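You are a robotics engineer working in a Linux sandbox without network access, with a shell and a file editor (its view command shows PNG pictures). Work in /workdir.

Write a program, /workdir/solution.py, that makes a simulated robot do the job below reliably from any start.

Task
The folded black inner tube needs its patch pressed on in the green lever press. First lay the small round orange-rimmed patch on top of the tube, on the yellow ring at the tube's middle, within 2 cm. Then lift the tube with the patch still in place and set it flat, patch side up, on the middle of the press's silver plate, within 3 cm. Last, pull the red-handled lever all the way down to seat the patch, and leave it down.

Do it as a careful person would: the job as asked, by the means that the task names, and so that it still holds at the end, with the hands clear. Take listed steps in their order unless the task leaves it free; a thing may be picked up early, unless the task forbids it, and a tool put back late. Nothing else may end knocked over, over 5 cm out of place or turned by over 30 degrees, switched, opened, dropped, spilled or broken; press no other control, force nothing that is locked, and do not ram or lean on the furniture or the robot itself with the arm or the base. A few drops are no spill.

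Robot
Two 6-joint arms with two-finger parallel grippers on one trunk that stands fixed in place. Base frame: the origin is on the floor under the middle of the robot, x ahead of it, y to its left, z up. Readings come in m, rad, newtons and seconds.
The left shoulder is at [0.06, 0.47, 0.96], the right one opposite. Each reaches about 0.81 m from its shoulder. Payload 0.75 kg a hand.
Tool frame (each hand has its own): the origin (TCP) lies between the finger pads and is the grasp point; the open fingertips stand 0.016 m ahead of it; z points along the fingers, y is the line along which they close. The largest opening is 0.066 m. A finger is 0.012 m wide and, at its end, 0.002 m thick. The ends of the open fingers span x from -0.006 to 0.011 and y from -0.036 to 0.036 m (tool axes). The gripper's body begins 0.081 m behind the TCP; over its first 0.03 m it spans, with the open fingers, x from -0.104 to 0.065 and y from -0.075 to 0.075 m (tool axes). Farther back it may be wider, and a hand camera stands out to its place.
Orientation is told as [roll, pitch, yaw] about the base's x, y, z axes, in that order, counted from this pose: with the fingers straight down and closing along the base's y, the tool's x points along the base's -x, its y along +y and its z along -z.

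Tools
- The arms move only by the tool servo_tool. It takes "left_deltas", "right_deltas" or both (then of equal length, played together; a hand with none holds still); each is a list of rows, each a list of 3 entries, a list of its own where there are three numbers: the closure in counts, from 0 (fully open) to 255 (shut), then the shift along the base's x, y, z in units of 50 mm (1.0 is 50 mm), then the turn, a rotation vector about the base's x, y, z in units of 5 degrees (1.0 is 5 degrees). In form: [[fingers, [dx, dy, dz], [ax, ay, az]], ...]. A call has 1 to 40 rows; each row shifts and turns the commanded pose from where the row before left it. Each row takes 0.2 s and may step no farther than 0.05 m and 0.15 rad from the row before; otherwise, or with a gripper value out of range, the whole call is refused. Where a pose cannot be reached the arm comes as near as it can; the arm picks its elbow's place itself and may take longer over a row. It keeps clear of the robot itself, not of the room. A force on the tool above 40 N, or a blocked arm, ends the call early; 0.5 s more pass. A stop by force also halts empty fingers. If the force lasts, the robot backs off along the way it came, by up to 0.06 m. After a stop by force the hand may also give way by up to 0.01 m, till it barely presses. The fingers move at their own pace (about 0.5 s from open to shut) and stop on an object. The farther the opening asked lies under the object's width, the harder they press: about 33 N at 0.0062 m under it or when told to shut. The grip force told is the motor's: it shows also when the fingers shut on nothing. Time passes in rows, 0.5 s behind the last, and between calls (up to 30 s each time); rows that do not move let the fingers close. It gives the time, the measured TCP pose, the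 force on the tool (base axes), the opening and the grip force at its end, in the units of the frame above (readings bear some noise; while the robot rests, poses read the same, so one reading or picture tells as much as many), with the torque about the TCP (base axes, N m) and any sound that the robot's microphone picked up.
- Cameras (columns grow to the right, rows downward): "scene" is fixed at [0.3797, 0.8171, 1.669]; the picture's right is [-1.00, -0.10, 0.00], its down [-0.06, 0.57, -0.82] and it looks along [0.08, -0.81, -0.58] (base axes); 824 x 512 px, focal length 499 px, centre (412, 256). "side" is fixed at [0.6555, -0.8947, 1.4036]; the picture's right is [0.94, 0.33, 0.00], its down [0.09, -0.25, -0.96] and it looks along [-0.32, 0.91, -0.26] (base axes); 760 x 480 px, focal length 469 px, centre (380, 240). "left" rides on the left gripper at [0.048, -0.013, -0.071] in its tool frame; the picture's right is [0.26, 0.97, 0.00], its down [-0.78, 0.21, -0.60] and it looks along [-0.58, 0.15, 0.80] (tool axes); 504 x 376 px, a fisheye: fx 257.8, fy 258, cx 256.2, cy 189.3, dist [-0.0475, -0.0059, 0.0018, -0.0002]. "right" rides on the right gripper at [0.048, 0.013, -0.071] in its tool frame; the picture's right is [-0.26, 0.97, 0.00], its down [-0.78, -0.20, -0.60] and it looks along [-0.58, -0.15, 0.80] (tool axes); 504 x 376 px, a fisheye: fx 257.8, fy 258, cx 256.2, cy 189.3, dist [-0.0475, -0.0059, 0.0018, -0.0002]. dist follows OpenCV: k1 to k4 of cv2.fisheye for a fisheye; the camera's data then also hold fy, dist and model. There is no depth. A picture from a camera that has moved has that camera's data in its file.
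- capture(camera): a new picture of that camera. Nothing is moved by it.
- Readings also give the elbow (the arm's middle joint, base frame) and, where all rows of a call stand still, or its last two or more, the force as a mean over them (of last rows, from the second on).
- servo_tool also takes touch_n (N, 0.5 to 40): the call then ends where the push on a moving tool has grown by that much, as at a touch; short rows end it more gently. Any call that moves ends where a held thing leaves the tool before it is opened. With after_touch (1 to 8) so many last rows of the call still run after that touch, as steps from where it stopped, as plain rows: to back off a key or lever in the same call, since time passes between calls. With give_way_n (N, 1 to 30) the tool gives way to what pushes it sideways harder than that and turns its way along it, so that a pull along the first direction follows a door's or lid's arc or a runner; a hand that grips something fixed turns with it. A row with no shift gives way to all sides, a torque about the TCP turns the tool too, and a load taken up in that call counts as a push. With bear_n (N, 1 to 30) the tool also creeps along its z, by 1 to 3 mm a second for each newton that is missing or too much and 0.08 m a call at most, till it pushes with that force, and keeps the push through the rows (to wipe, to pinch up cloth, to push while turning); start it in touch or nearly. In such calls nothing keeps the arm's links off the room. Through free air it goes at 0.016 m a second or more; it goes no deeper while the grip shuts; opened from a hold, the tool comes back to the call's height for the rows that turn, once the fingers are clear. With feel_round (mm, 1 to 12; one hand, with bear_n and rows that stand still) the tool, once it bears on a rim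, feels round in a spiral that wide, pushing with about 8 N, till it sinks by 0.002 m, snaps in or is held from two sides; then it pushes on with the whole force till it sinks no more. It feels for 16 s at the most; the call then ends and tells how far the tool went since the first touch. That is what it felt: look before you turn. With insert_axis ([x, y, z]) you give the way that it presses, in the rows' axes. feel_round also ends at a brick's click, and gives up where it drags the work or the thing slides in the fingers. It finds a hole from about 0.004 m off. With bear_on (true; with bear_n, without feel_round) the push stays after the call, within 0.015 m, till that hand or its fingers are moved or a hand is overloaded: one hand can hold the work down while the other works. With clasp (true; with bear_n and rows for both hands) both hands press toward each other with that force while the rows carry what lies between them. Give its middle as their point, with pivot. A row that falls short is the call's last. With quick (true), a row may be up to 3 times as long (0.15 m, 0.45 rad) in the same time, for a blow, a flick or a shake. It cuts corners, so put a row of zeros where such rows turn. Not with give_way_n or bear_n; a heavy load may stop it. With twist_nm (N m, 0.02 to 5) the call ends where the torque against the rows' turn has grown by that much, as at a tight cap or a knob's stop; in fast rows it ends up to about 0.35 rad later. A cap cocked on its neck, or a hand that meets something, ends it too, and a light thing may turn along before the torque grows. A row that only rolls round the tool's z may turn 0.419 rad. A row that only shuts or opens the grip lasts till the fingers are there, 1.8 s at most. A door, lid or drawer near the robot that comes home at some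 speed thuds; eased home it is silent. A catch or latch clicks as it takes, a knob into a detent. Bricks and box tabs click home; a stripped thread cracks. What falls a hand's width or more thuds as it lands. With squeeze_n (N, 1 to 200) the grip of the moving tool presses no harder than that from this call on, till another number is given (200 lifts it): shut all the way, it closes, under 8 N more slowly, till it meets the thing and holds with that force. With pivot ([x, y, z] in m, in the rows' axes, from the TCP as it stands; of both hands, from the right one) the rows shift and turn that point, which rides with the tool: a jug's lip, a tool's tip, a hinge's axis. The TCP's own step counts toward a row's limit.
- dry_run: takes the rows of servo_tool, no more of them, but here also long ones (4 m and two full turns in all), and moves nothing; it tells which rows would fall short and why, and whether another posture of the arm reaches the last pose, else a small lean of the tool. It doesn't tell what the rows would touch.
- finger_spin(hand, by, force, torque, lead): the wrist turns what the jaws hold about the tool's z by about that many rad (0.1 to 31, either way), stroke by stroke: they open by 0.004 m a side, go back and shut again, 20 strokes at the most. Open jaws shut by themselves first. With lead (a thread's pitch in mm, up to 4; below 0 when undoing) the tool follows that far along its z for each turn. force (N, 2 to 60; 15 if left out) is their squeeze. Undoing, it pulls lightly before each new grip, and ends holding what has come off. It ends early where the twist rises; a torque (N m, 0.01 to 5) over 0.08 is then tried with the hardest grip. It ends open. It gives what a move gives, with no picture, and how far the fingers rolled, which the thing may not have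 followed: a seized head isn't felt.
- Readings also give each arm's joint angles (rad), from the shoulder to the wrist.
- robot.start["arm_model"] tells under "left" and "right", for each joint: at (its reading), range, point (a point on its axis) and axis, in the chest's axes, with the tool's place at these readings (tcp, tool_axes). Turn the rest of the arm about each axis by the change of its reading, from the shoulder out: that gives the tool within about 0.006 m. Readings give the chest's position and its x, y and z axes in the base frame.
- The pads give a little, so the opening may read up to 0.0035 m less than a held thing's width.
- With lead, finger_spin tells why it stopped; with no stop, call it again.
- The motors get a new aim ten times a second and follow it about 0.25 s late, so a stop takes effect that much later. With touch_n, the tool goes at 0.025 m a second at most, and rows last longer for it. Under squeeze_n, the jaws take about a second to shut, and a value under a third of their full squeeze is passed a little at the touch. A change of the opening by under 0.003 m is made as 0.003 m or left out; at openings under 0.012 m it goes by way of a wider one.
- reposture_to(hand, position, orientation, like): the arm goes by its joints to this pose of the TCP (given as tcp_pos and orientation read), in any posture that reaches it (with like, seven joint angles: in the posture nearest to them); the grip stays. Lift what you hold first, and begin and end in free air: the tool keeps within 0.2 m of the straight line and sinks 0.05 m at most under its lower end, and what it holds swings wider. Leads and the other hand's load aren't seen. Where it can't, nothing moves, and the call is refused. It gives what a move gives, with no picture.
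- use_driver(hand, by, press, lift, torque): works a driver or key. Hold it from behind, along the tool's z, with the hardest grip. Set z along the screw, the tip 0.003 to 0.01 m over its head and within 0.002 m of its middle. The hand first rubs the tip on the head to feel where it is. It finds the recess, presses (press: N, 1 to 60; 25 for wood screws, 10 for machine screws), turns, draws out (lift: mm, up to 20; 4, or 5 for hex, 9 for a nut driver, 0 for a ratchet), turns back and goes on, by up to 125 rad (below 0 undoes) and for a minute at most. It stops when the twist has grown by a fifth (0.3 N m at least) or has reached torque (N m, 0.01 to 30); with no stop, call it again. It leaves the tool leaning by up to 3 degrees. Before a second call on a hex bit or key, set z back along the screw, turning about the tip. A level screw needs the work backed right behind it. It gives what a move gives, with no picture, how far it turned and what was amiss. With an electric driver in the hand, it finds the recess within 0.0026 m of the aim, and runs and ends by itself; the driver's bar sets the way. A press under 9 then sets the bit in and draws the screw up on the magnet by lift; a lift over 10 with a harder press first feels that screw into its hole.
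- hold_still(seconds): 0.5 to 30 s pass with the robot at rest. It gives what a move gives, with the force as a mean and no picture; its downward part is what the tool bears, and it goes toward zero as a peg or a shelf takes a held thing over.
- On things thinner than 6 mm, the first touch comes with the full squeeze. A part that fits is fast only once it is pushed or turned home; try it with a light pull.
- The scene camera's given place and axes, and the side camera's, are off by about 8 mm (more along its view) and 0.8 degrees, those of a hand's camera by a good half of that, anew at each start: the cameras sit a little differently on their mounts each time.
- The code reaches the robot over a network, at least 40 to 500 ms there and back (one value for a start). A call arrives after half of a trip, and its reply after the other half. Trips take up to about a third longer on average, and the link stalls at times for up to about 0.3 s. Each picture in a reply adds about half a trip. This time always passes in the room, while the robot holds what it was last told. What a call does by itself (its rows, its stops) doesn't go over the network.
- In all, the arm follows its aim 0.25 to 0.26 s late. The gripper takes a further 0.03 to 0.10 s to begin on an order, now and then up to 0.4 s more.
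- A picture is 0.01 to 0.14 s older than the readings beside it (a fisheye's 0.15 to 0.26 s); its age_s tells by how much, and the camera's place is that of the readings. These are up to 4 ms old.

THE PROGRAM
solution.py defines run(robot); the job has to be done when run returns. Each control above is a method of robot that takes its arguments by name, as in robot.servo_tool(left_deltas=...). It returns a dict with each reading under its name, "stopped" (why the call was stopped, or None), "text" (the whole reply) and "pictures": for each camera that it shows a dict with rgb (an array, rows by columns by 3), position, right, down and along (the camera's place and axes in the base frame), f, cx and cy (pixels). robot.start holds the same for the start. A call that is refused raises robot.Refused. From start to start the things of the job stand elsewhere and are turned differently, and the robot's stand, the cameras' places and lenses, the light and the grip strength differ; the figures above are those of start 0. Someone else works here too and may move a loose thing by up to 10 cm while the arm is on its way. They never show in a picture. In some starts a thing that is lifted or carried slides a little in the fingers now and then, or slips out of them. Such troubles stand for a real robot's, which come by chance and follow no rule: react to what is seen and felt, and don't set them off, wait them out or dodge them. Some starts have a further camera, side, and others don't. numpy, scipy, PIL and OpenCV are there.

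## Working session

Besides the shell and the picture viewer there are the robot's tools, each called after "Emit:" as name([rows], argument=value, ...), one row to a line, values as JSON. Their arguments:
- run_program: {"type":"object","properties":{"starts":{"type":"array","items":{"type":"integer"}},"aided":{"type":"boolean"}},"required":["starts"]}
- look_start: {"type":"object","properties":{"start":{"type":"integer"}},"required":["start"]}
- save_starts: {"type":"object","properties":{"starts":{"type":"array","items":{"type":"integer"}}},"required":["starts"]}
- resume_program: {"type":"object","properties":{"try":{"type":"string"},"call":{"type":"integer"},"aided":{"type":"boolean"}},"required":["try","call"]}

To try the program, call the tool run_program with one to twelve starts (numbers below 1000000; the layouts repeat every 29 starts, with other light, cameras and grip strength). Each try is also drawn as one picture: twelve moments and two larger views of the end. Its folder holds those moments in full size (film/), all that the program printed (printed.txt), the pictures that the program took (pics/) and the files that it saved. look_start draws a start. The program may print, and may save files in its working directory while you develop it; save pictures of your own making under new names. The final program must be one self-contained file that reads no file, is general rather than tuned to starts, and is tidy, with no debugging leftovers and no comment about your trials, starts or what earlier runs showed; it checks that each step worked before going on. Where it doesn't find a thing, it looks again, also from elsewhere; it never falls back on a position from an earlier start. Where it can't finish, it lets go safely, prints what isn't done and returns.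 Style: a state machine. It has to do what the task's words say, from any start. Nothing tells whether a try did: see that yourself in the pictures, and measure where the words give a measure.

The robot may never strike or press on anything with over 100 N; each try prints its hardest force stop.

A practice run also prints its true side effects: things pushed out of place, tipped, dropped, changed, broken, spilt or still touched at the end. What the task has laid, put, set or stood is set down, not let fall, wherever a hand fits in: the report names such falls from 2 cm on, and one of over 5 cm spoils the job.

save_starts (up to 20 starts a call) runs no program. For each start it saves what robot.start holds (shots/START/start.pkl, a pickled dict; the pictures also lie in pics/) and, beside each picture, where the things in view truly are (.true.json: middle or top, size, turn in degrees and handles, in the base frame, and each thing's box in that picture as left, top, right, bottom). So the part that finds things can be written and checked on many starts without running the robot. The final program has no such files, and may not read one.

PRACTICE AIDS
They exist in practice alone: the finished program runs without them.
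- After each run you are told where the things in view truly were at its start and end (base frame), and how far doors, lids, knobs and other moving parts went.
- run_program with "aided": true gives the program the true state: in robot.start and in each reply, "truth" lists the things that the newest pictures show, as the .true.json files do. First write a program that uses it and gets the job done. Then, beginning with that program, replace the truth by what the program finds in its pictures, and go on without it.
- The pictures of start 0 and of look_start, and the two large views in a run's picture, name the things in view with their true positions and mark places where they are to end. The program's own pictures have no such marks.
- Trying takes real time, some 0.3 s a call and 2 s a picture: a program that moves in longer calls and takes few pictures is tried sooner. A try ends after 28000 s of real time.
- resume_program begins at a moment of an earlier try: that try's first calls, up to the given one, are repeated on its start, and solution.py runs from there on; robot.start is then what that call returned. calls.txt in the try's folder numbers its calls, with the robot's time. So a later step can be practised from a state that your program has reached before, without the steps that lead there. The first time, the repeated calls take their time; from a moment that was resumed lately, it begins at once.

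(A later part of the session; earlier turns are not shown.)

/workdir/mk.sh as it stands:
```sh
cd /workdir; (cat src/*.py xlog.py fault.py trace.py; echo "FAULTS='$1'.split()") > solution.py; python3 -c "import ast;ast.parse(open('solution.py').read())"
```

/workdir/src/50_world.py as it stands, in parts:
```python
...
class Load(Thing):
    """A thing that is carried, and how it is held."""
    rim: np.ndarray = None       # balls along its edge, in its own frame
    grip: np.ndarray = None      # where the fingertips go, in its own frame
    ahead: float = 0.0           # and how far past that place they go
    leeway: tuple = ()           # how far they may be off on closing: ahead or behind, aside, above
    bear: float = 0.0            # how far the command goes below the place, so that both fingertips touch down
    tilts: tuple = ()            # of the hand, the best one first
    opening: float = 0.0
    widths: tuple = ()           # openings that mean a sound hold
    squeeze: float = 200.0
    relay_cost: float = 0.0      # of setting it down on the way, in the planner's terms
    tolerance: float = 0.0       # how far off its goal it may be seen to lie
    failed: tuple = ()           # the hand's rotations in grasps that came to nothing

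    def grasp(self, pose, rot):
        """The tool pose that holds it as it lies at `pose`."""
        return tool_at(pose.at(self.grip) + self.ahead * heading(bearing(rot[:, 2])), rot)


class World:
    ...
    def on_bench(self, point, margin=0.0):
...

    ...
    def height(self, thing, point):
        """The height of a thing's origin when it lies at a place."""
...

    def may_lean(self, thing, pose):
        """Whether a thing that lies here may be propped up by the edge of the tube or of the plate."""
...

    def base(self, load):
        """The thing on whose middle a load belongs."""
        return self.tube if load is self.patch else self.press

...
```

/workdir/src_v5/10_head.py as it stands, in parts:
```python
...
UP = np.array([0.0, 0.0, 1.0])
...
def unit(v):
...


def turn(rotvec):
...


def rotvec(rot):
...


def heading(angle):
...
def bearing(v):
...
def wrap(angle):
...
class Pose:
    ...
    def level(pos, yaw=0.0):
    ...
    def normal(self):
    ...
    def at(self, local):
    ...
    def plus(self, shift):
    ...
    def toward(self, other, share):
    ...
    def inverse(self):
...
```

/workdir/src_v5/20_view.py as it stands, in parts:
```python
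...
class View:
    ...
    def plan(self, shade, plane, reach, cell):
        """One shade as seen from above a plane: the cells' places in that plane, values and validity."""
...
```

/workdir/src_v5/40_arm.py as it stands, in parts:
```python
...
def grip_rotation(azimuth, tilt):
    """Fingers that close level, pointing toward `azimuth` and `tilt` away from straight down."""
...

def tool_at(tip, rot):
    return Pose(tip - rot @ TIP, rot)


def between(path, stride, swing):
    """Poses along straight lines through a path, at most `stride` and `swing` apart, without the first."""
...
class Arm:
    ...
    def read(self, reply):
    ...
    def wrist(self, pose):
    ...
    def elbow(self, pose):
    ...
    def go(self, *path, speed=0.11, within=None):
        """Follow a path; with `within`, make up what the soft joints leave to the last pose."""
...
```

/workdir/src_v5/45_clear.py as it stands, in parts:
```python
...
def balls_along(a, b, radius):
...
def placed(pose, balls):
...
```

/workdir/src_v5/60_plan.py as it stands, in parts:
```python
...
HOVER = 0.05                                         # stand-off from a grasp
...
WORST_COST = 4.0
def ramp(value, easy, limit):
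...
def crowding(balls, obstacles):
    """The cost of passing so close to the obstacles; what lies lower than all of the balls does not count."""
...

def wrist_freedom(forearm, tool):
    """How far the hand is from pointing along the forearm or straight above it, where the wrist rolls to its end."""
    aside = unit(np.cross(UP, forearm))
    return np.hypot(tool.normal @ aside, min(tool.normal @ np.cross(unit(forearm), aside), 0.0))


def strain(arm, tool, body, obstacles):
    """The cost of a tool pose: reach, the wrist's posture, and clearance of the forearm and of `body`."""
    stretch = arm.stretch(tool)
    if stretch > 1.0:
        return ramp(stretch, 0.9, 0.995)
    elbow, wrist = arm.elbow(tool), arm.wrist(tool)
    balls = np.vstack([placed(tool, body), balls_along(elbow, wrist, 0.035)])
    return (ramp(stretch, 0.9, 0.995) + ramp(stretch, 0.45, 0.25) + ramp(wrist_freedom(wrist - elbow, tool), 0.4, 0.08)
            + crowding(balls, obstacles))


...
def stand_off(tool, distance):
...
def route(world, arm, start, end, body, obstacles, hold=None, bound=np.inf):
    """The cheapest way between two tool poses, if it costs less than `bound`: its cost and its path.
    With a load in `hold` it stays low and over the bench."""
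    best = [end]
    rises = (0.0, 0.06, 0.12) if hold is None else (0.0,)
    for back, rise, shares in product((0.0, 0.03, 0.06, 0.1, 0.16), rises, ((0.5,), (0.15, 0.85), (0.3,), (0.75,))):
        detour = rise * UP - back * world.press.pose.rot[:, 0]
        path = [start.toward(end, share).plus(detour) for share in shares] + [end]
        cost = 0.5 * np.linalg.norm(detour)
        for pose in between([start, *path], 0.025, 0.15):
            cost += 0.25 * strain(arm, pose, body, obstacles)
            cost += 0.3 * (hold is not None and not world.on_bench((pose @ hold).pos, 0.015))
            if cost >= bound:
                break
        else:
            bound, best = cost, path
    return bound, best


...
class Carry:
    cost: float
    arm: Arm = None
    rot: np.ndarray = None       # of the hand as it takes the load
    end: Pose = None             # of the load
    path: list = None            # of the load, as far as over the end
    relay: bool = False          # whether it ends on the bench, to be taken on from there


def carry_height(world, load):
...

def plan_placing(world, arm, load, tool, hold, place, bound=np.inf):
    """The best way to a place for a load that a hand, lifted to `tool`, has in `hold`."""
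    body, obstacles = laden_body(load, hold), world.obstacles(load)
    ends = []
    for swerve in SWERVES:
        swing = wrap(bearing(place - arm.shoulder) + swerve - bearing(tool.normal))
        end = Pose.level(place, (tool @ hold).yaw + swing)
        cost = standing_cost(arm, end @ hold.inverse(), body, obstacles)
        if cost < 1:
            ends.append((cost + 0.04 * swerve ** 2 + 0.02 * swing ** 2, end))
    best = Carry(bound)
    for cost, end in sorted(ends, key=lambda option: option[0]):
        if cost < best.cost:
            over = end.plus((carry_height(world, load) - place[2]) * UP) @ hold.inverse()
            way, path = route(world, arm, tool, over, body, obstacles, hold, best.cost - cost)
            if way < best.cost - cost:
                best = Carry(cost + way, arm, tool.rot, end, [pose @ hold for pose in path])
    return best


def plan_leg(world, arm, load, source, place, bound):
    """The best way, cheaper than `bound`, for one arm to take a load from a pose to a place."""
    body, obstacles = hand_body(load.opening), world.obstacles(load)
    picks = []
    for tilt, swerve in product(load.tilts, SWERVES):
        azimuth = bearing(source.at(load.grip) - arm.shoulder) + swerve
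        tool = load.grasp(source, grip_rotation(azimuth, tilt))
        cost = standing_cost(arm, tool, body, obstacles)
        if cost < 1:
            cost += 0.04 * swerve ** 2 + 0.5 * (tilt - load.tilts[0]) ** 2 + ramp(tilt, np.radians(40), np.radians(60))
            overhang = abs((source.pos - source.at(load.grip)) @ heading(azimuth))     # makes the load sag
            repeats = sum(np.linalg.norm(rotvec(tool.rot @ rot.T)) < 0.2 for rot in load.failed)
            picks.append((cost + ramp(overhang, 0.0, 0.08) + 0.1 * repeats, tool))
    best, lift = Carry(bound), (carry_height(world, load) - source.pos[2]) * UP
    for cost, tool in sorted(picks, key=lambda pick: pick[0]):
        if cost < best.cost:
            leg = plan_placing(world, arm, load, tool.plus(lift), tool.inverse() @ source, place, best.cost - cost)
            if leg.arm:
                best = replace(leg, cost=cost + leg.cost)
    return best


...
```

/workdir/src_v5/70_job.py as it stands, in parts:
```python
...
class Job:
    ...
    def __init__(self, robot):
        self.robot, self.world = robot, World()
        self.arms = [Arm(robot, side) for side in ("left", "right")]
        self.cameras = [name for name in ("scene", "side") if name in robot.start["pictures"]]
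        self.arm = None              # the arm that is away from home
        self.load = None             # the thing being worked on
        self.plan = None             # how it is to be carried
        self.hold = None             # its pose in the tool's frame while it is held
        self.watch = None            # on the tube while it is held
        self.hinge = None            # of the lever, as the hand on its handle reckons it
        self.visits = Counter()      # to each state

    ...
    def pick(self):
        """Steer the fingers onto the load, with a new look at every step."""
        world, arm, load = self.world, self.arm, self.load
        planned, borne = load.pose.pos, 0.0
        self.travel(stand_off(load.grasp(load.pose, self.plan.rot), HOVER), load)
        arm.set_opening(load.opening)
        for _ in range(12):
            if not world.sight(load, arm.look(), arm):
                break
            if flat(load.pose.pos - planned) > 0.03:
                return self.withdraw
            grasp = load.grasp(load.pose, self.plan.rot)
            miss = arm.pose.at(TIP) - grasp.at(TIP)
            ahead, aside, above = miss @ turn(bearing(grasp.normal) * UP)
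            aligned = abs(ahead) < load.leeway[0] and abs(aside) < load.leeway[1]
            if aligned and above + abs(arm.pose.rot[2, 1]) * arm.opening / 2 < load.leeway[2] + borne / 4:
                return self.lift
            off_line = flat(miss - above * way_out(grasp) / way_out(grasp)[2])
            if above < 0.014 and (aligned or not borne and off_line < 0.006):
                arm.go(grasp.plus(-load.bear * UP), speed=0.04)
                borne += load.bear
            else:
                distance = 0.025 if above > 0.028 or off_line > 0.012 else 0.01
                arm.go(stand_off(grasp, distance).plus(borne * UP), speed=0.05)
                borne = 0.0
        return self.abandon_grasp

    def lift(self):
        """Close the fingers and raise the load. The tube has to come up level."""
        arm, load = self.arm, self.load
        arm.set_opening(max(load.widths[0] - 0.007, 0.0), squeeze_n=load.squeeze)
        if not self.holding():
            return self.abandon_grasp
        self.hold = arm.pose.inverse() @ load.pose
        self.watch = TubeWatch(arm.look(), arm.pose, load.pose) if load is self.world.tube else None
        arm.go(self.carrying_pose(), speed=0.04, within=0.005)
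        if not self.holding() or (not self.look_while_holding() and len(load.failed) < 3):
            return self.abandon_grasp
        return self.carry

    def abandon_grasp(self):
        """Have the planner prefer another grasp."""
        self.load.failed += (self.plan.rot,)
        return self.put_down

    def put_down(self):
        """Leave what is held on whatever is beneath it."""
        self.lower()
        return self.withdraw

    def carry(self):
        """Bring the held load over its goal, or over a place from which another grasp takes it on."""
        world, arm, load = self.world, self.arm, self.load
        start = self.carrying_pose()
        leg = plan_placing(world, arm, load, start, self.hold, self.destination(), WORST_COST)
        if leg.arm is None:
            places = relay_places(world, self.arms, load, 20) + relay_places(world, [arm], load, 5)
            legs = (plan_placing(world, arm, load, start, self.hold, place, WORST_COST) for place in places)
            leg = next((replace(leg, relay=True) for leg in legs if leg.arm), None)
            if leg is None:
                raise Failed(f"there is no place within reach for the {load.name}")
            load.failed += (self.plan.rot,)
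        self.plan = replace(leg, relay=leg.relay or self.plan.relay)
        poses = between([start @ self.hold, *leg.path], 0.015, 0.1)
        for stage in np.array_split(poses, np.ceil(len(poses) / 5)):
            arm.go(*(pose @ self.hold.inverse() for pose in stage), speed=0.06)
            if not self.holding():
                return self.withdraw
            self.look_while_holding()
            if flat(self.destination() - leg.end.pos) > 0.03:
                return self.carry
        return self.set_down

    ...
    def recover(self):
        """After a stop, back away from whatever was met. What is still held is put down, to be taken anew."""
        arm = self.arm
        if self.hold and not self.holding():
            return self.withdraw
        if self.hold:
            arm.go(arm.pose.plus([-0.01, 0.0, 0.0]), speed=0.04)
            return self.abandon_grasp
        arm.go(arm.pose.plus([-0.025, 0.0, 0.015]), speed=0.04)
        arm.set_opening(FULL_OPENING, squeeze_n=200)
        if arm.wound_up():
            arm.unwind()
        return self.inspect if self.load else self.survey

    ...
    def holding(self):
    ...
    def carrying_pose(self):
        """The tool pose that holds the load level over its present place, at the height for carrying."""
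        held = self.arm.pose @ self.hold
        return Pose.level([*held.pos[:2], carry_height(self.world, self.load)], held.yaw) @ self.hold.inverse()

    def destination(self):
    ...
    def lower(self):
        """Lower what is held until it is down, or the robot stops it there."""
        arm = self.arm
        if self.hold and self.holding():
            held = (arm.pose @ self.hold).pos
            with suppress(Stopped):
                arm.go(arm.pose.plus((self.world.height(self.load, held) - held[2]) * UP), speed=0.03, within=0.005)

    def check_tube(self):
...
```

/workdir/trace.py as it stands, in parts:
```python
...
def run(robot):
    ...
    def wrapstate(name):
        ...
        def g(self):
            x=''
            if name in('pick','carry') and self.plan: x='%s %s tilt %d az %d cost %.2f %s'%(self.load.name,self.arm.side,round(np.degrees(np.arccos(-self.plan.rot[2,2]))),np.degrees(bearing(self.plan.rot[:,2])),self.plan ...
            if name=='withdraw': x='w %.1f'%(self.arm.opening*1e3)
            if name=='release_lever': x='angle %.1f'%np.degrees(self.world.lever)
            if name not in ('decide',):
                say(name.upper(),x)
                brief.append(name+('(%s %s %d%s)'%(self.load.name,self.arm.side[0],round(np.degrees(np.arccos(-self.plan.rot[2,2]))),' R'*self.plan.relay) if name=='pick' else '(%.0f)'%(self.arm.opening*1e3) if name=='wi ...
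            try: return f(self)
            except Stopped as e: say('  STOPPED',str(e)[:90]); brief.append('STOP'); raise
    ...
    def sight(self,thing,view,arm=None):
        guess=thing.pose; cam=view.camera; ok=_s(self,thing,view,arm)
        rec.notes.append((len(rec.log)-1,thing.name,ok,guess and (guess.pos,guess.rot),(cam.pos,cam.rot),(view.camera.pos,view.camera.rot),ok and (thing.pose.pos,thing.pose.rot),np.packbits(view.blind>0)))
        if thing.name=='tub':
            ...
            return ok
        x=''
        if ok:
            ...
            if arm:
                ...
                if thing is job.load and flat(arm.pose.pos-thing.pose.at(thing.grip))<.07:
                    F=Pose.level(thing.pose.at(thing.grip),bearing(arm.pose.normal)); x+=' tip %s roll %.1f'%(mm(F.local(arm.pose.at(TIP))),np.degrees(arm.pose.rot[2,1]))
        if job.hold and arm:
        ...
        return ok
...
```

```bash
cd /workdir && grep -v "saw press\|saw tube err [^h]*$" runs/022_start50/trace.txt | cut -c1-170 | sed -n '38,150p' | grep -v "INSPECT\|PUT_DOWN\|ABANDON"; cat lk2.py
```

```text
 51  71.6    saw patch err [16.8, 3.8] cam [-1.0, -0.0, -0.0] tip [-5.1, 0.8, 7.2] roll -0.5
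 53  73.1    saw patch err [16.2, 4.1] cam [-1.0, -0.0, 0.0] tip [0.0, 2.1, 0.1] roll -0.1
 53  73.1 LIFT 
 57  78.0    no tube  held-goal [-47.3, -211.2, 15.2] tilt 0.3 w 42.1 z 0.903 true 0.903 0
 57  78.0 CARRY patch left tilt 50 az -47 cost 0.35 
 59  81.4    saw tube err [14.9, 7.9] cam [-0.0, -1.0, 0.0] held-goal [-26.9, -144.6, 23.5] tilt 1.2 w 42.1 z 0.912 true 0.91 1
 60  84.6   STOPPED stopped in row 8 (left hand): the held thing left the tool; the commanded pose is now the 
 60  84.6 RECOVER 
 60  84.6 WITHDRAW w 32.0
 65  90.1    saw patch err [0.4, -1.7] cam [0.0, -1.0, -1.0]
 65  90.1 PICK patch left tilt 44 az -26 cost 0.10 
 68  94.2    saw patch err [2.5, 0.2] cam [-0.0, 0.0, -0.0] tip [-32.2, -1.0, 40.5] roll 1.0
 70  95.8    saw patch err [3.5, -0.8] cam [-0.0, 0.0, -0.0] tip [-13.4, 0.0, 21.6] roll 0.0
 72  97.4    saw patch err [3.3, -0.1] cam [0.0, -0.0, 1.0] tip [-5.5, 0.6, 7.2] roll 0.0
 74  98.9    saw patch err [4.1, -0.5] cam [-0.0, 0.0, 0.0] tip [0.1, -0.6, 0.3] roll -0.2
 74  98.9 LIFT 
 78 103.9    saw tube err [2.8, 0.7] cam [0.0, -0.0, 1.0] held-goal [-19.1, -116.9, 16.9] tilt 0.3 w 41.8 z 0.905 true 0.904 0
 78 103.9 CARRY patch left tilt 44 az -26 cost 0.10 
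 80 106.9    saw tube err [4.3, 0.9] cam [0.0, -0.0, 0.0] held-goal [-11.5, -58.9, 21.2] tilt 0.2 w 41.8 z 0.909 true 0.908 1
 82 109.9    saw tube err [5.5, -2.2] cam [-0.0, -0.0, -1.0] held-goal [-2.1, 3.0, 18.1] tilt 0.6 w 41.8 z 0.906 true 0.905 1
 82 109.9 SET_DOWN 
 84 112.0    saw tube err [6.9, -1.1] cam [0.0, -0.0, 0.0] held-goal [-0.4, 1.3, 1.1] tilt 0.8 w 42.1 z 0.889 true 0.888 0
 84 112.0 WITHDRAW w 42.1
 89 118.4    saw patch err [-5.3, 1.1] cam [0.0, 0.0, 0.0] ASKEW 10.7 tip [-68.4, -0.5, 97.2] roll 0.2
 89 118.4 PICK patch left tilt 44 az -61 cost 0.28 
 92 123.8    saw patch err [4.2, 1.1] cam [0.0, 0.0, 0.0] ASKEW 17.7 tip [-31.1, -12.7, 47.0] roll -3.3
 94 125.7    saw patch err [5.5, 1.2] cam [0.0, 0.0, 0.0] ASKEW 17.8 tip [-15.2, -0.9, 20.5] roll -0.3
 96 127.1    saw patch err [4.9, 1.8] cam [0.0, 0.0, 0.0] ASKEW 17.7 tip [-4.2, 0.2, 9.1] roll 0.1
 98 128.6    saw patch err [5.0, 1.2] cam [0.0, 0.0, 0.0] ASKEW 17.7 tip [-0.3, 0.5, 1.4] roll 0.4
100 129.8    saw patch err [4.7, 1.6] cam [0.0, 0.0, 0.0] ASKEW 17.2 tip [1.2, 1.3, 1.2] roll 0.4
100 129.8 LIFT 
101 132.7 WITHDRAW w 32.8
107 141.7    saw patch err [-1.8, 0.5] cam [0.0, 0.0, 0.0] ASKEW 16.3
107 141.7 PICK patch left tilt 50 az -46 cost 0.46 
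110 146.2    saw patch err [2.6, 0.8] cam [0.0, 0.0, 0.0] ASKEW 16.8 tip [-30.7, -4.3, 41.5] roll -0.8
112 147.9    saw patch err [3.4, 1.1] cam [0.0, 0.0, 0.0] ASKEW 16.9 tip [-15.8, -0.3, 23.7] roll -0.0
114 149.3    saw patch err [3.9, 0.9] cam [0.0, 0.0, 0.0] ASKEW 17.1 tip [-5.3, -0.8, 7.7] roll -0.1
116 150.8    saw patch err [4.8, 0.4] cam [0.0, 0.0, 0.0] ASKEW 17.1 tip [0.4, 1.3, 1.5] roll 0.5
118 152.1    saw patch err [4.7, 0.8] cam [0.0, 0.0, 0.0] ASKEW 16.8 tip [2.5, 1.1, 1.4] roll 0.5
118 152.1 LIFT 
119 154.5 WITHDRAW w 32.4
125 161.9    saw patch err [-2.7, 1.1] cam [0.0, 0.0, 0.0] ASKEW 15.3 tip [-66.2, 7.9, 110.8] roll 3.1
125 161.9 PICK patch left tilt 50 az 28 cost 0.52 
128 166.7    saw patch err [1.4, 0.3] cam [0.0, 0.0, 0.0] ASKEW 15.4 tip [-31.1, 1.7, 46.1] roll 0.4
130 168.6    saw patch err [2.5, 1.5] cam [0.0, 0.0, 0.0] ASKEW 15.5 tip [-16.3, 2.8, 15.3] roll 1.1
132 170.0    saw patch err [2.9, 1.4] cam [0.0, 0.0, 0.0] ASKEW 15.8 tip [-3.4, -1.2, 12.5] roll -0.6
134 171.7    saw patch err [3.3, 1.6] cam [0.0, 0.0, 0.0] ASKEW 15.9 tip [0.4, -1.1, 2.0] roll -0.9
136 172.9    saw patch err [3.6, 1.3] cam [0.0, 0.0, 0.0] ASKEW 15.7 tip [1.0, -1.1, 1.7] roll -0.8
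138 174.2    saw patch err [3.4, 1.6] cam [0.0, 0.0, 0.0] ASKEW 15.4 tip [1.9, -1.6, 1.8] roll -0.6
138 174.2 LIFT 
139 176.6 WITHDRAW w 32.8
145 184.2    saw patch err [-1.4, 0.7] cam [0.0, 0.0, 0.0] ASKEW 14.8
145 184.2 PICK patch left tilt 44 az -61 cost 0.45 
148 189.4    saw patch err [4.0, 1.8] cam [0.0, 0.0, 0.0] ASKEW 15.1 tip [-27.7, -10.4, 43.2] roll -2.4
150 191.2    saw patch err [5.5, 1.7] cam [0.0, 0.0, 0.0] ASKEW 15.0 tip [-14.0, -1.5, 21.9] roll -0.6
152 192.7    saw patch err [5.3, 1.7] cam [0.0, 0.0, 0.0] ASKEW 15.0 tip [-5.4, -0.3, 9.8] roll 0.5
154 194.1    saw patch err [5.8, 1.7] cam [0.0, 0.0, 0.0] ASKEW 14.7 tip [0.7, 2.1, 2.4] roll 0.6
156 195.3    saw patch err [6.0, 1.7] cam [0.0, 0.0, 0.0] ASKEW 14.6 tip [0.9, 1.8, 2.0] roll 0.6
158 196.6    saw patch err [5.9, 1.4] cam [0.0, 0.0, 0.0] ASKEW 14.5 tip [0.8, 2.2, 1.9] roll 0.3
158 196.6 LIFT 
159 199.8 WITHDRAW w 32.0
165 208.6    saw patch err [-1.1, 1.2] cam [0.0, 0.0, 0.0] ASKEW 14.0 tip [-63.7, 12.1, 112.2] roll 4.2
165 208.6 PICK patch left tilt 50 az -17 cost 0.43 
168 212.6    saw patch err [2.2, 4.2] cam [0.0, 0.0, 0.0] ASKEW 13.8 tip [-29.0, -2.3, 47.0] roll -0.4
170 214.4    saw patch err [2.3, 4.2] cam [0.0, 0.0, 0.0] ASKEW 14.1 tip [-16.2, 1.3, 15.2] roll 0.2
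172 215.9    saw patch err [2.7, 3.9] cam [0.0, 0.0, 0.0] ASKEW 14.0 tip [-6.0, -0.9, 11.3] roll -0.2
174 217.5    saw patch err [3.5, 3.3] cam [0.0, 0.0, 0.0] ASKEW 14.7 tip [-1.7, 0.1, -1.3] roll -0.0
174 217.5 LIFT 
177 221.6    saw tube err [3.7, 2.0] cam [-0.0, 0.0, -1.0] held-goal [-60.0, 40.3, 13.1] tilt 0.3 w 41.8 z 0.901 true 0.9 0
177 221.6 CARRY patch left tilt 50 az -17 cost 0.43 
179 224.2    saw tube err [1.6, 2.6] cam [-0.0, 0.0, -1.0] held-goal [-27.2, 21.1, 16.4] tilt 0.2 w 41.8 z 0.904 true 0.904 1
181 226.7    saw tube err [1.2, 2.4] cam [0.0, -0.0, 0.0] held-goal [3.9, -1.5, 15.8] tilt 0.2 w 41.8 z 0.904 true 0.903 1
181 226.7 SET_DOWN 
183 228.4    saw tube err [1.3, 2.6] cam [0.0, 0.0, -0.0] held-goal [0.9, -0.9, 5.6] tilt 0.4 w 41.8 z 0.894 true 0.893 1
185 230.1    saw tube err [1.2, 2.8] cam [0.0, -0.0, 0.0] held-goal [0.4, -1.1, 5.6] tilt 0.8 w 41.8 z 0.894 true 0.893 1
187 231.8    saw tube err [1.5, 2.5] cam [0.0, -0.0, 0.0] held-goal [0.1, -0.9, 5.3] tilt 0.6 w 41.8 z 0.893 true 0.893 1
187 231.8 WITHDRAW w 41.8
193 239.4    saw patch err [2.0, 1.9] cam [0.0, -0.0, -1.0]
193 239.4 PICK tube left tilt 50 az -10 cost 1.11 
202 249.8 LIFT 
207 254.5    watch swing 4.8 held-goal [7.1, -190.1, 16.8] z 0.917 tilt 0.1 w 6.5 err [-3.5, 3.8] true 0.911 2
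207 254.5 CARRY tube left tilt 50 az -10 cost 1.11 
209 257.7    watch swing 4.8 held-goal [-43.7, -165.5, 26.7] z 0.927 tilt 1.0 w 6.5 err [3.7, 4.7] true 0.922 1
211 260.7    watch swing 5.3 held-goal [-50.6, -90.1, 22.0] z 0.922 tilt 1.0 w 6.5 err [1.1, 4.1] true 0.916 2
213 263.1    watch swing 5.3 held-goal [-44.8, -25.2, 18.2] z 0.918 tilt 1.2 w 6.1 err [-0.9, 2.9] true 0.914 2
215 264.9    watch swing 5.3 held-goal [1.2, -0.7, 17.7] z 0.918 tilt 0.2 w 6.1 err [-1.8, 1.3] true 0.913 2
215 264.9 SET_DOWN 
217 266.7    watch swing 5.8 held-goal [-0.8, 1.9, 0.8] z 0.901 tilt 0.5 w 6.1 err [-1.8, 1.9] true 0.9 1
217 266.7 WITHDRAW w 6.1
222 274.2    saw patch err [1.2, -0.6] cam [1.0, -0.0, -0.0]
222 274.2 GRIP_LEVER 
224 278.6    handle [4.8, 7.1, 2.9]
226 281.1    handle [4.9, 6.2, 2.7]
228 284.5 PULL_LEVER 
239 302.5 RELEASE_LEVER angle 38.5
241 306.4 CHECK_LEVER 
242 306.4    handle [3.8, 5.9, 4.7]
from nv import *
# usage: lk2.py cols scale name RUN:idx,idx ...   (guess in yellow, raw fit by edge agreement)
cols=int(sys.argv[1]); k=float(sys.argv[2]); name=sys.argv[3]; ims=[]
M={'press':plate_model,'tube':tube_model,'patch':patch_model}
for a in sys.argv[4:]:
    run,idx=a.split(':'); idx=[int(i) for i in idx.split(',')]
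    for n in notes(run,name):
        if n['idx'] not in idx: continue
        v=n['view']; items=[(n['guess'],M[name],(255,255,0))]
        if n['ok']: items.append((v.camera@n['cam2'].inverse()@n['res'],M[name],None))
        im=full(v,items,'%s %d %s'%(run[-2:],n['idx'],n['ok']),k); im=(255*(im/255.)**.75).astype(np.uint8)
        ims.append(cv2.resize(im,(int(504*k),int(376*k)),interpolation=cv2.INTER_AREA))
show(ims,cols)
```

```bash
cd /workdir && python3 lk2.py 3 0.85 patch 022_start50:96,100,118,138,158,174
```

```text
(no output)
```

View /workdir/view/z.png

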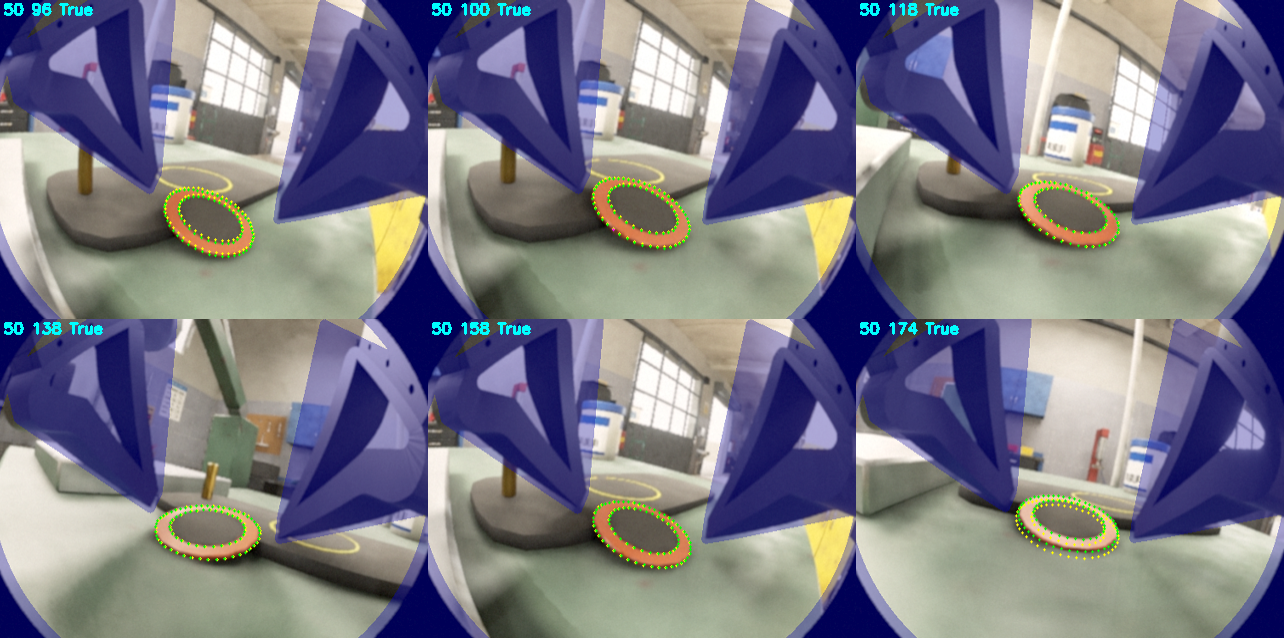

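```bash
cd /workdir && python3 - <<'E'
def sub(p,*pairs):
    s=open(p).read()
    for a,b in pairs:
        assert s.count(a)==1,(p,a,s.count(a))
        s=s.replace(a,b)
    open(p,'w').write(s)
sub('src/40_arm.py',('''def tool_at(tip, rot):''','''def azimuth_of(tool):
    """The way a hand faces, square to the line along which it closes."""
    return bearing(np.cross(tool.rot[:, 1], UP))


def tool_at(tip, rot):'''))
sub('src/50_world.py',('''    failed: tuple = ()           # the hand's rotations in grasps that came to nothing

    def grasp(self, pose, rot):
        """The tool pose that holds it as it lies at `pose`."""
        return tool_at(pose.at(self.grip) + self.ahead * heading(bearing(rot[:, 2])), rot)
''','''    failed: tuple = ()           # the hand's azimuth and tilt in grasps that came to nothing

    def grasp(self, pose, azimuth, tilt):
        """The tool pose that holds it as it lies at `pose`. If it leans, the fingers close along its slope,
        and the hand stands steep enough to clear the bench both now and once the load is level."""
        away, aside = np.arctan(pose.normal @ turn(azimuth * UP) / pose.normal[2])[:2]
        rot = turn(-aside * heading(azimuth)) @ grip_rotation(azimuth, tilt - max(away, 0.0))
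        return tool_at(pose.at(self.grip) + self.ahead * heading(azimuth), rot)

    def over(self, pose, height):
        """A pose moved up or down until the load's lowest edge is where it would be if it lay level at a height."""
        dip = np.max(self.rim[:, 2] - self.rim[:, :3] @ pose.rot[2])
        return pose.plus((height + dip - pose.pos[2]) * UP)
'''),
('''    def base(self, load):''','''    def can_lie(self, load, pose):
        return self.on_bench(pose.pos, 0.015) and not self.may_lean(load, pose)

    def base(self, load):'''))
sub('src/60_plan.py',
('''def wrist_freedom(forearm, tool):
    """How far the hand is from pointing along the forearm or straight above it, where the wrist rolls to its end."""
    aside = unit(np.cross(UP, forearm))
    return np.hypot(tool.normal @ aside, min(tool.normal @ np.cross(unit(forearm), aside), 0.0))
''','''def wrist_bend(arm, tool):
    """How far the hand points aside from the forearm, and above it. It cannot change sides above the forearm,
    since the wrist would have to roll past its end."""
    forearm = unit(arm.wrist(tool) - arm.elbow(tool))
    aside = unit(np.cross(UP, forearm))
    return tool.normal @ aside, tool.normal @ np.cross(forearm, aside)
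'''),
('''    elbow, wrist = arm.elbow(tool), arm.wrist(tool)
    balls = np.vstack([placed(tool, body), balls_along(elbow, wrist, 0.035)])
    return (ramp(stretch, 0.9, 0.995) + ramp(stretch, 0.45, 0.25) + ramp(wrist_freedom(wrist - elbow, tool), 0.4, 0.08)
            + crowding(balls, obstacles))
''','''    aside, above = wrist_bend(arm, tool)
    balls = np.vstack([placed(tool, body), balls_along(arm.elbow(tool), arm.wrist(tool), 0.035)])
    return (ramp(stretch, 0.9, 0.995) + ramp(stretch, 0.45, 0.25) + ramp(np.hypot(aside, min(above, 0.0)), 0.4, 0.08)
            + crowding(balls, obstacles))
'''),
('''        cost = 0.5 * np.linalg.norm(detour)
        for pose in between([start, *path], 0.025, 0.15):
            cost += 0.25 * strain(arm, pose, body, obstacles)
''','''        cost, (side, _) = 0.5 * np.linalg.norm(detour), wrist_bend(arm, start)
        for pose in between([start, *path], 0.025, 0.15):
            last_side, (side, above) = side, wrist_bend(arm, pose)
            cost += 0.25 * strain(arm, pose, body, obstacles) + WORST_COST * (side * last_side < 0 < above)
'''),
('''    rot: np.ndarray = None       # of the hand as it takes the load
    end: Pose = None             # of the load
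    path: list = None            # of the load, as far as over the end
''','''    end: Pose = None             # of the load
    path: list = None            # of the load, as far as over the end
    approach: tuple = None       # azimuth and tilt of the hand as it takes the load
'''),
('''def plan_placing(world, arm, load, tool, hold, place, bound=np.inf):''','''def lifted(world, load, pose):
    """A load's pose at the height for carrying. If it leans much, it is levelled only on the way."""
    return load.over(pose if pose.tilt > 0.1 else Pose.level(pose.pos, pose.yaw), carry_height(world, load))


def plan_placing(world, arm, load, tool, hold, place, bound=np.inf):'''),
('swerve - bearing(tool.normal))','swerve - azimuth_of(tool))'),
('''            over = end.plus((carry_height(world, load) - place[2]) * UP) @ hold.inverse()
''','''            over = lifted(world, load, end) @ hold.inverse()
'''),
('Carry(cost + way, arm, tool.rot, end, [','Carry(cost + way, arm, end, ['),
('''        tool = load.grasp(source, grip_rotation(azimuth, tilt))
''','''        tool = load.grasp(source, azimuth, tilt)
'''),
('''            repeats = sum(np.linalg.norm(rotvec(tool.rot @ rot.T)) < 0.2 for rot in load.failed)
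            picks.append((cost + ramp(overhang, 0.0, 0.08) + 0.1 * repeats, tool))
    best, lift = Carry(bound), (carry_height(world, load) - source.pos[2]) * UP
    for cost, tool in sorted(picks, key=lambda pick: pick[0]):
        if cost < best.cost:
            leg = plan_placing(world, arm, load, tool.plus(lift), tool.inverse() @ source, place, best.cost - cost)
            if leg.arm:
                best = replace(leg, cost=cost + leg.cost)
''','''            repeats = sum(np.hypot(wrap(azimuth - a), tilt - t) < 0.2 for a, t in load.failed)
            cost += ramp(overhang, 0.0, 0.08) + ramp(abs(tool.rot[2, 1]), 0.0, 0.45) + 0.1 * repeats
            picks.append((cost, (azimuth, tilt), tool.inverse() @ source))
    best, start = Carry(bound), lifted(world, load, source)
    for cost, approach, hold in sorted(picks, key=lambda pick: pick[0]):
        if cost < best.cost:
            leg = plan_placing(world, arm, load, start @ hold.inverse(), hold, place, best.cost - cost)
            if leg.arm:
                best = replace(leg, cost=cost + leg.cost, approach=approach)
'''))
sub('src/70_job.py',
('''        self.watch = None            # on the tube while it is held
''','''        self.trail = []              # tool poses on the way it has been carried
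        self.watch = None            # on the tube while it is held
'''),
('stand_off(load.grasp(load.pose, self.plan.rot), HOVER)','stand_off(load.grasp(load.pose, *self.plan.approach), HOVER)'),
('''            grasp = load.grasp(load.pose, self.plan.rot)
''','''            grasp = load.grasp(load.pose, *self.plan.approach)
'''),
('turn(bearing(grasp.normal) * UP)','turn(azimuth_of(grasp) * UP)'),
('''            if aligned and above + abs(arm.pose.rot[2, 1]) * arm.opening / 2 < load.leeway[2] + borne / 4:
''','''            upper_tip = above + abs(arm.pose.rot[:, 1] @ load.pose.normal) * arm.opening / 2
            if aligned and upper_tip < load.leeway[2] + borne / 4:
'''),
('''        self.hold = arm.pose.inverse() @ load.pose
''','''        self.hold, self.trail = arm.pose.inverse() @ load.pose, []
'''),
('''        self.load.failed += (self.plan.rot,)
''','''        self.load.failed += (self.plan.approach,)
'''),
('''        """Leave what is held on whatever is beneath it."""
''','''        """Leave what is held, to be taken anew."""
'''),
('''            load.failed += (self.plan.rot,)
        self.plan = replace(leg, relay=leg.relay or self.plan.relay)
''','''            load.failed += (self.plan.approach,)
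        self.plan = replace(leg, approach=self.plan.approach, relay=leg.relay or self.plan.relay)
'''),
('''            arm.go(*(pose @ self.hold.inverse() for pose in stage), speed=0.06)
''','''            self.trail.append(arm.pose)
            arm.go(*(pose @ self.hold.inverse() for pose in stage), speed=0.06)
'''),
('''            arm.go(arm.pose.plus([-0.01, 0.0, 0.0]), speed=0.04)
            return self.abandon_grasp
''','''            if self.trail:
                arm.go(arm.pose.toward(self.trail.pop(), 0.3), speed=0.04)
            return self.abandon_grasp
'''),
('''        """The tool pose that holds the load level over its present place, at the height for carrying."""
        held = self.arm.pose @ self.hold
        return Pose.level([*held.pos[:2], carry_height(self.world, self.load)], held.yaw) @ self.hold.inverse()
''','''        """The tool pose that holds the load over its present place, at the height for carrying."""
        return lifted(self.world, self.load, self.arm.pose @ self.hold) @ self.hold.inverse()
'''),
('''        """Lower what is held until it is down, or the robot stops it there."""
        arm = self.arm
        if self.hold and self.holding():
            held = (arm.pose @ self.hold).pos
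            with suppress(Stopped):
                arm.go(arm.pose.plus((self.world.height(self.load, held) - held[2]) * UP), speed=0.03, within=0.005)
''','''        """Take what is held back along its way to where it can lie flat, and lower it until it is down there."""
        world, arm, load = self.world, self.arm, self.load
        while self.hold and self.holding() and self.trail and not world.can_lie(load, arm.pose @ self.hold):
            with suppress(Stopped):
                arm.go(self.trail.pop(), speed=0.06)
        if self.hold and self.holding():
            held = arm.pose @ self.hold
            with suppress(Stopped):
                arm.go(load.over(held, world.height(load, held.pos)) @ self.hold.inverse(), speed=0.03, within=0.005)
'''))
sub('trace.py',("round(np.degrees(np.arccos(-self.plan.rot[2,2]))),np.degrees(bearing(self.plan.rot[:,2])),","round(np.degrees(self.plan.approach[1])),np.degrees(self.plan.approach[0]),"),
("round(np.degrees(np.arccos(-self.plan.rot[2,2])))","round(np.degrees(self.plan.approach[1]))"),
("bearing(arm.pose.normal)","azimuth_of(arm.pose)"))
E
grep -n "\.rot\b" t_plan*.py | head; cat t_plan3.py; cat lib.py
```

```text
t_plan.py:12:    t=load.grasp(load.pose,c.rot); hold=t.inverse()@load.pose; e=c.end@hold.inverse()
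t_plan.py:23:                t=load_.grasp(load_.pose,c.rot); hold=t.inverse()@load_.pose; e=c.end@hold.inverse(); b=laden_body(load_,hold); ob=w.obstacles(load_)
from t_plan import *
from multiprocessing import Pool
def one(a):
    s,k=a; rg=np.random.default_rng(s*100+k); w,arms=setup(s); w.tube.pose.pos[2]=.888
    w.put(w.patch,Pose.level(w.goal(w.patch)))
    for j in range(3):
        c=plan_carry(w,arms,w.tube); w.put(w.tube,c.end)
        if not c.relay: break
    if k==0: w.put(w.patch,w.tube.pose.shifted([rg.choice([-1,1])*rg.uniform(.02,.05),rg.uniform(-.02,.02),0]))
    else: w.put(w.patch,Pose.level(w.press.pose.at([rg.uniform(-.1,.02),rg.uniform(-.25,-.125),-.02])))
    out=[]
    for j in range(8):
        w.patch.seen_by=w.tube.seen_by=arms[0]
        load_=next((l for l in (w.patch,w.tube) if not w.in_place(l)),None)
        if load_ is None: return s,k,True,out
        c=plan_carry(w,arms,load_)
        if c is None and load_ is w.patch and w.on_plate(w.tube.pose.pos): load_,c=w.tube,plan_removal(w,arms)
        out.append(load_.name[0]+':'+desc(w,c,load_))
        if c is None: break
        w.put(load_,c.end)
    return s,k,False,out
if __name__=='__main__':
    R=Pool(2).map(one,[(s,k) for s in range(29) for k in range(2)])
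    for r in R: print(r[:3],' | '.join(r[3])[:260])
import glob as _g
exec(compile(''.join(open(f).read() for f in sorted(_g.glob('/workdir/src/*.py'))),'/workdir/_all.py','exec'))
open('/workdir/_all.py','w').write(''.join(open(f).read() for f in sorted(_g.glob('/workdir/src/*.py'))))
```

```bash
cd /workdir && python3 - <<'E'
p='src/70_job.py'; s=open(p).read()
s=s.replace("arm.go(arm.pose.toward(self.trail.pop(), 0.3), speed=0.04)","arm.go(arm.pose.plus(0.01 * unit(self.trail[-1].pos - arm.pose.pos)), speed=0.04)")
open(p,'w').write(s)
E
sed -i 's/\.grasp(\(load_\?\.pose\),c\.rot)/.grasp(\1,*c.approach)/' t_plan.py; cat t_plan.py t_plan2.py; (time timeout 550 python3 t_plan.py) 2>&1 | tail -40 | cut -c1-200
```

```text
from lib import *
from dv import load
import sys,time,pickle
class R: pass
def setup(s):
    d,T=load(s); r=R(); r.start=dict(d); r.start['pictures']={}; arms=[Arm(r,h) for h in('left','right')]
    w=World(); w.press.pose=Pose.level(T['vulcaniser plate']['top'])
    w.tube.pose=Pose.level(T['folded inner tube']['centre'][:2]+[.89],np.pi/2); w.patch.pose=Pose.level(T['tube patch']['centre'][:2]+[.88])
    v=View(d['pictures']['scene']); w.sight(w.tub,v); return w,arms
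def desc(w,c,load):
    if c is None: return 'NONE'
    t=load.grasp(load.pose,*c.approach); hold=t.inverse()@load.pose; e=c.end@hold.inverse()
    ob=w.obstacles(load); b=hand_body(load.opening)
    return '%s%s c%.2f tilt %d az %d>%d st %.2f>%.2f gap %d>%d'%(c.arm.side[0],'*' if c.relay else ' ',c.cost,round(np.degrees(np.pi-t.tilt)),np.degrees(bearing(t.normal)),np.degrees(bearing(e.normal)),c.arm.stretch(t),c.arm.stretch(e),*(1e3*min(gap(placed(q,b),ob[0][0]),gap(placed(stand_off(q,HOVER),b),ob[0][0])) for q in (t,e)))
if __name__=='__main__':
  for s in [int(a) for a in sys.argv[1:]] or range(29):
    w,arms=setup(s); t0=time.time(); out=[]
    for load_ in (w.patch,w.tube):
        for k in range(3):
            c=plan_carry(w,arms,load_); out.append(desc(w,c,load_))
            if c is None: break
            if load_ is w.tube:
                t=load_.grasp(load_.pose,*c.approach); hold=t.inverse()@load_.pose; e=c.end@hold.inverse(); b=laden_body(load_,hold); ob=w.obstacles(load_)
                st=t.plus(.037*UP); path=[q@hold.inverse() for q in c.path]; out[-1]+=' OFF %d'%(90+np.degrees(bearing(t.normal)))
                out[-1]+=' n%d gap %d'%(len(path),1e3*min(gap(placed(q,b),ob[0][0]) for q in between([st,*path],.01,.1)))
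            w.put(load_,c.end)
            if not c.relay: break
    print(s,'%.1fs'%(time.time()-t0),'tub',w.tub.pose and np.round(w.press.pose.local(w.tub.pose.pos)[:2],2),' | '.join(out),flush=True)
from t_plan import *
from multiprocessing import Pool
def one(a):
    s,k=a; rg=np.random.default_rng(s*100+k); w,arms=setup(s); which=w.tube if k%2 else w.patch
    w.tube.pose.pos[2]=.888
    for _ in range(200):
        d=rg.uniform(.05,.1)*heading(rg.uniform(0,7)); p=which.pose.plus(d)
        b=placed(p,which.rim); other=w.patch if which is w.tube else w.tube
        ob=[plate_balls(w.press.pose),placed(other.pose,other.rim),press_balls(w.press.pose)]+([tub_balls(w.tub.pose)] if w.tub.pose else [])
        if all(w.on_bench(q,.01) for q in b[:,:3]) and min(gap(b,o) for o in ob)>.012 and not (which is w.patch and w.on_tube(p.pos)) and w.height(which,p.pos)<.895 and not (which is w.tube and np.all(np.abs(p.local(w.patch.pose.pos)[:2])<TUBE_HALF)): break
    else: return s,k,None,''
    which.pose=p; out=[]; ok=True; p0=(w.tube.pose.pos[:2].round(3),w.patch.pose.pos[:2].round(3)); worst=0
    for load_ in (w.patch,w.tube):
        for j in range(3):
            c=plan_carry(w,arms,load_); out.append(desc(w,c,load_))
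            if c is None: ok=False; break
            worst=max(worst,c.cost); w.put(load_,c.end)
            if not c.relay: break
        if not ok: break
    return s,k,ok,'%s %s %s worst %.1f '%(which.name,*p0,worst)+' | '.join(out)
if __name__=='__main__':
    R=Pool(4).map(one,[(s,k) for s in range(29) for k in range(8)])
    for par,nm in((0,'patch'),(1,'tube')):
        X=[r for r in R if r[1]%2==par and r[2] is not None]; print(nm,sum(r[2] for r in X),len(X),'relays',sum('*' in r[3] for r in X))
    for r in R:
        if r[2] is False: print(r[0],r[3][:200])
    print()
    for r in R:
        if r[2] and (float(r[3].split('worst ')[1].split()[0])>1.8 or '*' in r[3].split('|')[-2] and r[3].count('|')>1 and 'tilt 5' in r[3].split('|')[-2] and r[1]%2): print(r[0],r[3][:260])
0 1.0s tub [ 0.16 -0.33] r  c0.08 tilt 44 az 28>44 st 0.87>0.90 gap 88>130 | l  c0.48 tilt 50 az -23>37 st 0.78>0.73 gap 76>20 OFF 66 n3 gap 12
1 1.5s tub [ 0.1  -0.35] r  c0.29 tilt 50 az 48>44 st 0.82>0.93 gap 39>78 | l  c0.51 tilt 50 az -19>37 st 0.78>0.73 gap 45>19 OFF 70 n3 gap 10
2 2.7s tub [ 0.11 -0.33] r* c0.69 tilt 30 az 37>40 st 0.88>0.90 gap 137>141 | l  c0.33 tilt 50 az -47>-6 st 0.93>0.84 gap 136>140 | l  c0.56 tilt 50 az -15>43 st 0.73>0.78 gap 72>17 OFF 74 n3 gap 9
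3 2.2s tub [ 0.16 -0.33] r  c0.00 tilt 22 az 55>42 st 0.67>0.86 gap 183>34 | l  c0.51 tilt 50 az -33>24 st 0.79>0.58 gap 40>24 OFF 56 n3 gap 16
4 1.0s tub [ 0.18 -0.33] r  c0.08 tilt 44 az 37>47 st 0.90>0.81 gap 56>145 | l  c0.50 tilt 50 az -28>30 st 0.72>0.70 gap 54>22 OFF 61 n3 gap 14
5 1.2s tub [ 0.21 -0.32] r  c0.09 tilt 44 az 31>42 st 0.81>0.91 gap 218>162 | l  c0.48 tilt 50 az -22>37 st 0.81>0.73 gap 76>20 OFF 67 n3 gap 12
6 1.2s tub [ 0.21 -0.34] r  c0.04 tilt 38 az 35>47 st 0.76>0.90 gap 216>160 | l  c0.48 tilt 50 az -24>37 st 0.71>0.73 gap 92>21 OFF 65 n3 gap 13
7 1.4s tub [ 0.13 -0.33] r  c0.01 tilt 30 az 35>41 st 0.63>0.88 gap 173>70 | l  c0.48 tilt 50 az -29>30 st 0.82>0.70 gap 64>22 OFF 60 n3 gap 15
8 1.8s tub [ 0.13 -0.35] r  c0.27 tilt 50 az 61>45 st 0.82>0.92 gap 123>164 | l  c0.50 tilt 50 az -20>39 st 0.76>0.80 gap 81>19 OFF 69 n3 gap 11
9 1.4s tub [ 0.11 -0.31] r  c0.49 tilt 50 az 44>43 st 0.84>0.95 gap 97>101 | l  c0.51 tilt 50 az -18>39 st 0.80>0.80 gap 63>18 OFF 71 n3 gap 10
10 1.8s tub [ 0.18 -0.33] r  c0.25 tilt 44 az 23>35 st 0.75>0.95 gap 203>72 | l  c0.59 tilt 50 az -37>22 st 0.94>0.67 gap 50>25 OFF 52 n3 gap 18
11 2.4s tub [ 0.16 -0.33] r* c0.47 tilt 44 az 35>48 st 0.91>0.85 gap 89>181 | l  c0.04 tilt 38 az -46>-36 st 0.85>0.89 gap 142>60 | l  c0.56 tilt 50 az -15>42 st 0.76>0.70 gap 47>17 OFF 74 n3 gap 9
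12 1.5s tub [ 0.12 -0.37] r  c0.04 tilt 38 az 39>55 st 0.82>0.88 gap 69>157 | l  c0.50 tilt 50 az -26>40 st 0.58>0.64 gap 112>22 OFF 63 n3 gap 14
13 1.0s tub [ 0.15 -0.35] r  c0.08 tilt 44 az 37>51 st 0.87>0.90 gap 95>178 | l  c0.50 tilt 50 az -22>42 st 0.65>0.71 gap 112>21 OFF 67 n3 gap 12
14 1.2s tub [ 0.13 -0.31] r  c0.00 tilt 22 az 43>57 st 0.67>0.81 gap 103>100 | l  c0.48 tilt 50 az -23>39 st 0.62>0.65 gap 80>21 OFF 66 n3 gap 13
15 1.2s tub [ 0.21 -0.33] r  c0.04 tilt 38 az 29>45 st 0.89>0.83 gap 70>149 | l  c0.49 tilt 50 az -29>30 st 0.75>0.70 gap 62>22 OFF 60 n3 gap 15
16 1.4s tub [ 0.2  -0.33] r  c0.00 tilt 22 az 38>54 st 0.74>0.70 gap 102>172 | l  c0.49 tilt 50 az -29>24 st 0.69>0.58 gap 133>22 OFF 60 n2 gap 15
17 1.2s tub [ 0.14 -0.35] r  c0.15 tilt 38 az 2>32 st 0.92>0.86 gap 23>127 | l  c0.51 tilt 50 az -27>30 st 0.72>0.70 gap 50>22 OFF 62 n3 gap 14
18 1.9s tub [ 0.11 -0.37] r* c0.54 tilt 38 az 33>42 st 0.91>0.89 gap 79>127 | l  c0.15 tilt 44 az -30>-48 st 0.93>0.86 gap 157>47 | l  c1.21 tilt 50 az -12>58 st 0.76>0.85 gap 44>16 OFF 77 n3 gap 7
19 1.2s tub [ 0.11 -0.39] l  c0.47 tilt 50 az -45>-4 st 0.95>0.85 gap 119>124 | l  c0.93 tilt 50 az -13>43 st 0.74>0.78 gap 54>16 OFF 76 n3 gap 7
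20 1.3s tub [ 0.17 -0.33] r  c0.01 tilt 30 az 37>37 st 0.68>0.90 gap 187>71 | l  c0.48 tilt 50 az -28>30 st 0.90>0.70 gap 59>22 OFF 61 n3 gap 15
21 2.5s tub [ 0.19 -0.31] r* c0.54 tilt 44 az 33>44 st 0.90>0.89 gap 169>212 | l  c0.11 tilt 44 az -44>-47 st 0.89>0.92 gap 157>36 | l  c0.67 tilt 50 az -11>58 st 0.83>0.85 gap 33>16 OFF 78 n3 gap 7
22 1.7s tub [ 0.11 -0.27] l  c0.19 tilt 44 az -53>-53 st 0.94>0.79 gap 153>59 | l  c0.55 tilt 50 az -17>42 st 0.68>0.71 gap 64>18 OFF 72 n2 gap 10
23 2.4s tub [ 0.19 -0.33] r  c0.06 tilt 38 az 16>27 st 0.57>0.91 gap 216>32 | l  c0.72 tilt 55 az -10>39 st 0.83>0.64 gap 32>24 OFF 79 n3 gap 15
24 1.5s tub [ 0.09 -0.37] l  c0.05 tilt 38 az -35>-38 st 0.91>0.84 gap 134>108 | l  c0.54 tilt 50 az -17>47 st 0.71>0.68 gap 101>18 OFF 72 n3 gap 9
25 1.7s tub [ 0.11 -0.36] r  c0.20 tilt 44 az 52>39 st 0.74>0.94 gap 120>37 | l  c0.49 tilt 50 az -22>37 st 0.88>0.73 gap 61>20 OFF 67 n3 gap 12
26 1.3s tub [ 0.14 -0.35] r  c0.01 tilt 30 az 29>45 st 0.77>0.87 gap 91>117 | l  c0.48 tilt 50 az -29>30 st 0.76>0.70 gap 68>23 OFF 60 n3 gap 15
27 1.4s tub [ 0.18 -0.38] r  c0.01 tilt 30 az 44>41 st 0.77>0.91 gap 193>125 | l  c0.48 tilt 50 az -27>30 st 0.83>0.70 gap 54>22 OFF 62 n3 gap 14
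28 3.4s tub [ 0.12 -0.33] r* c0.84 tilt 38 az 17>27 st 0.87>0.91 gap 124>152 | l  c0.34 tilt 50 az -30>-53 st 0.89>0.93 gap 164>54 | l  c0.52 tilt 50 az -18>39 st 0.85>0.80 gap 55>18 OFF 71 n3 gap 10

real	0m48.828s
user	0m48.546s
sys	0m0.323s
```

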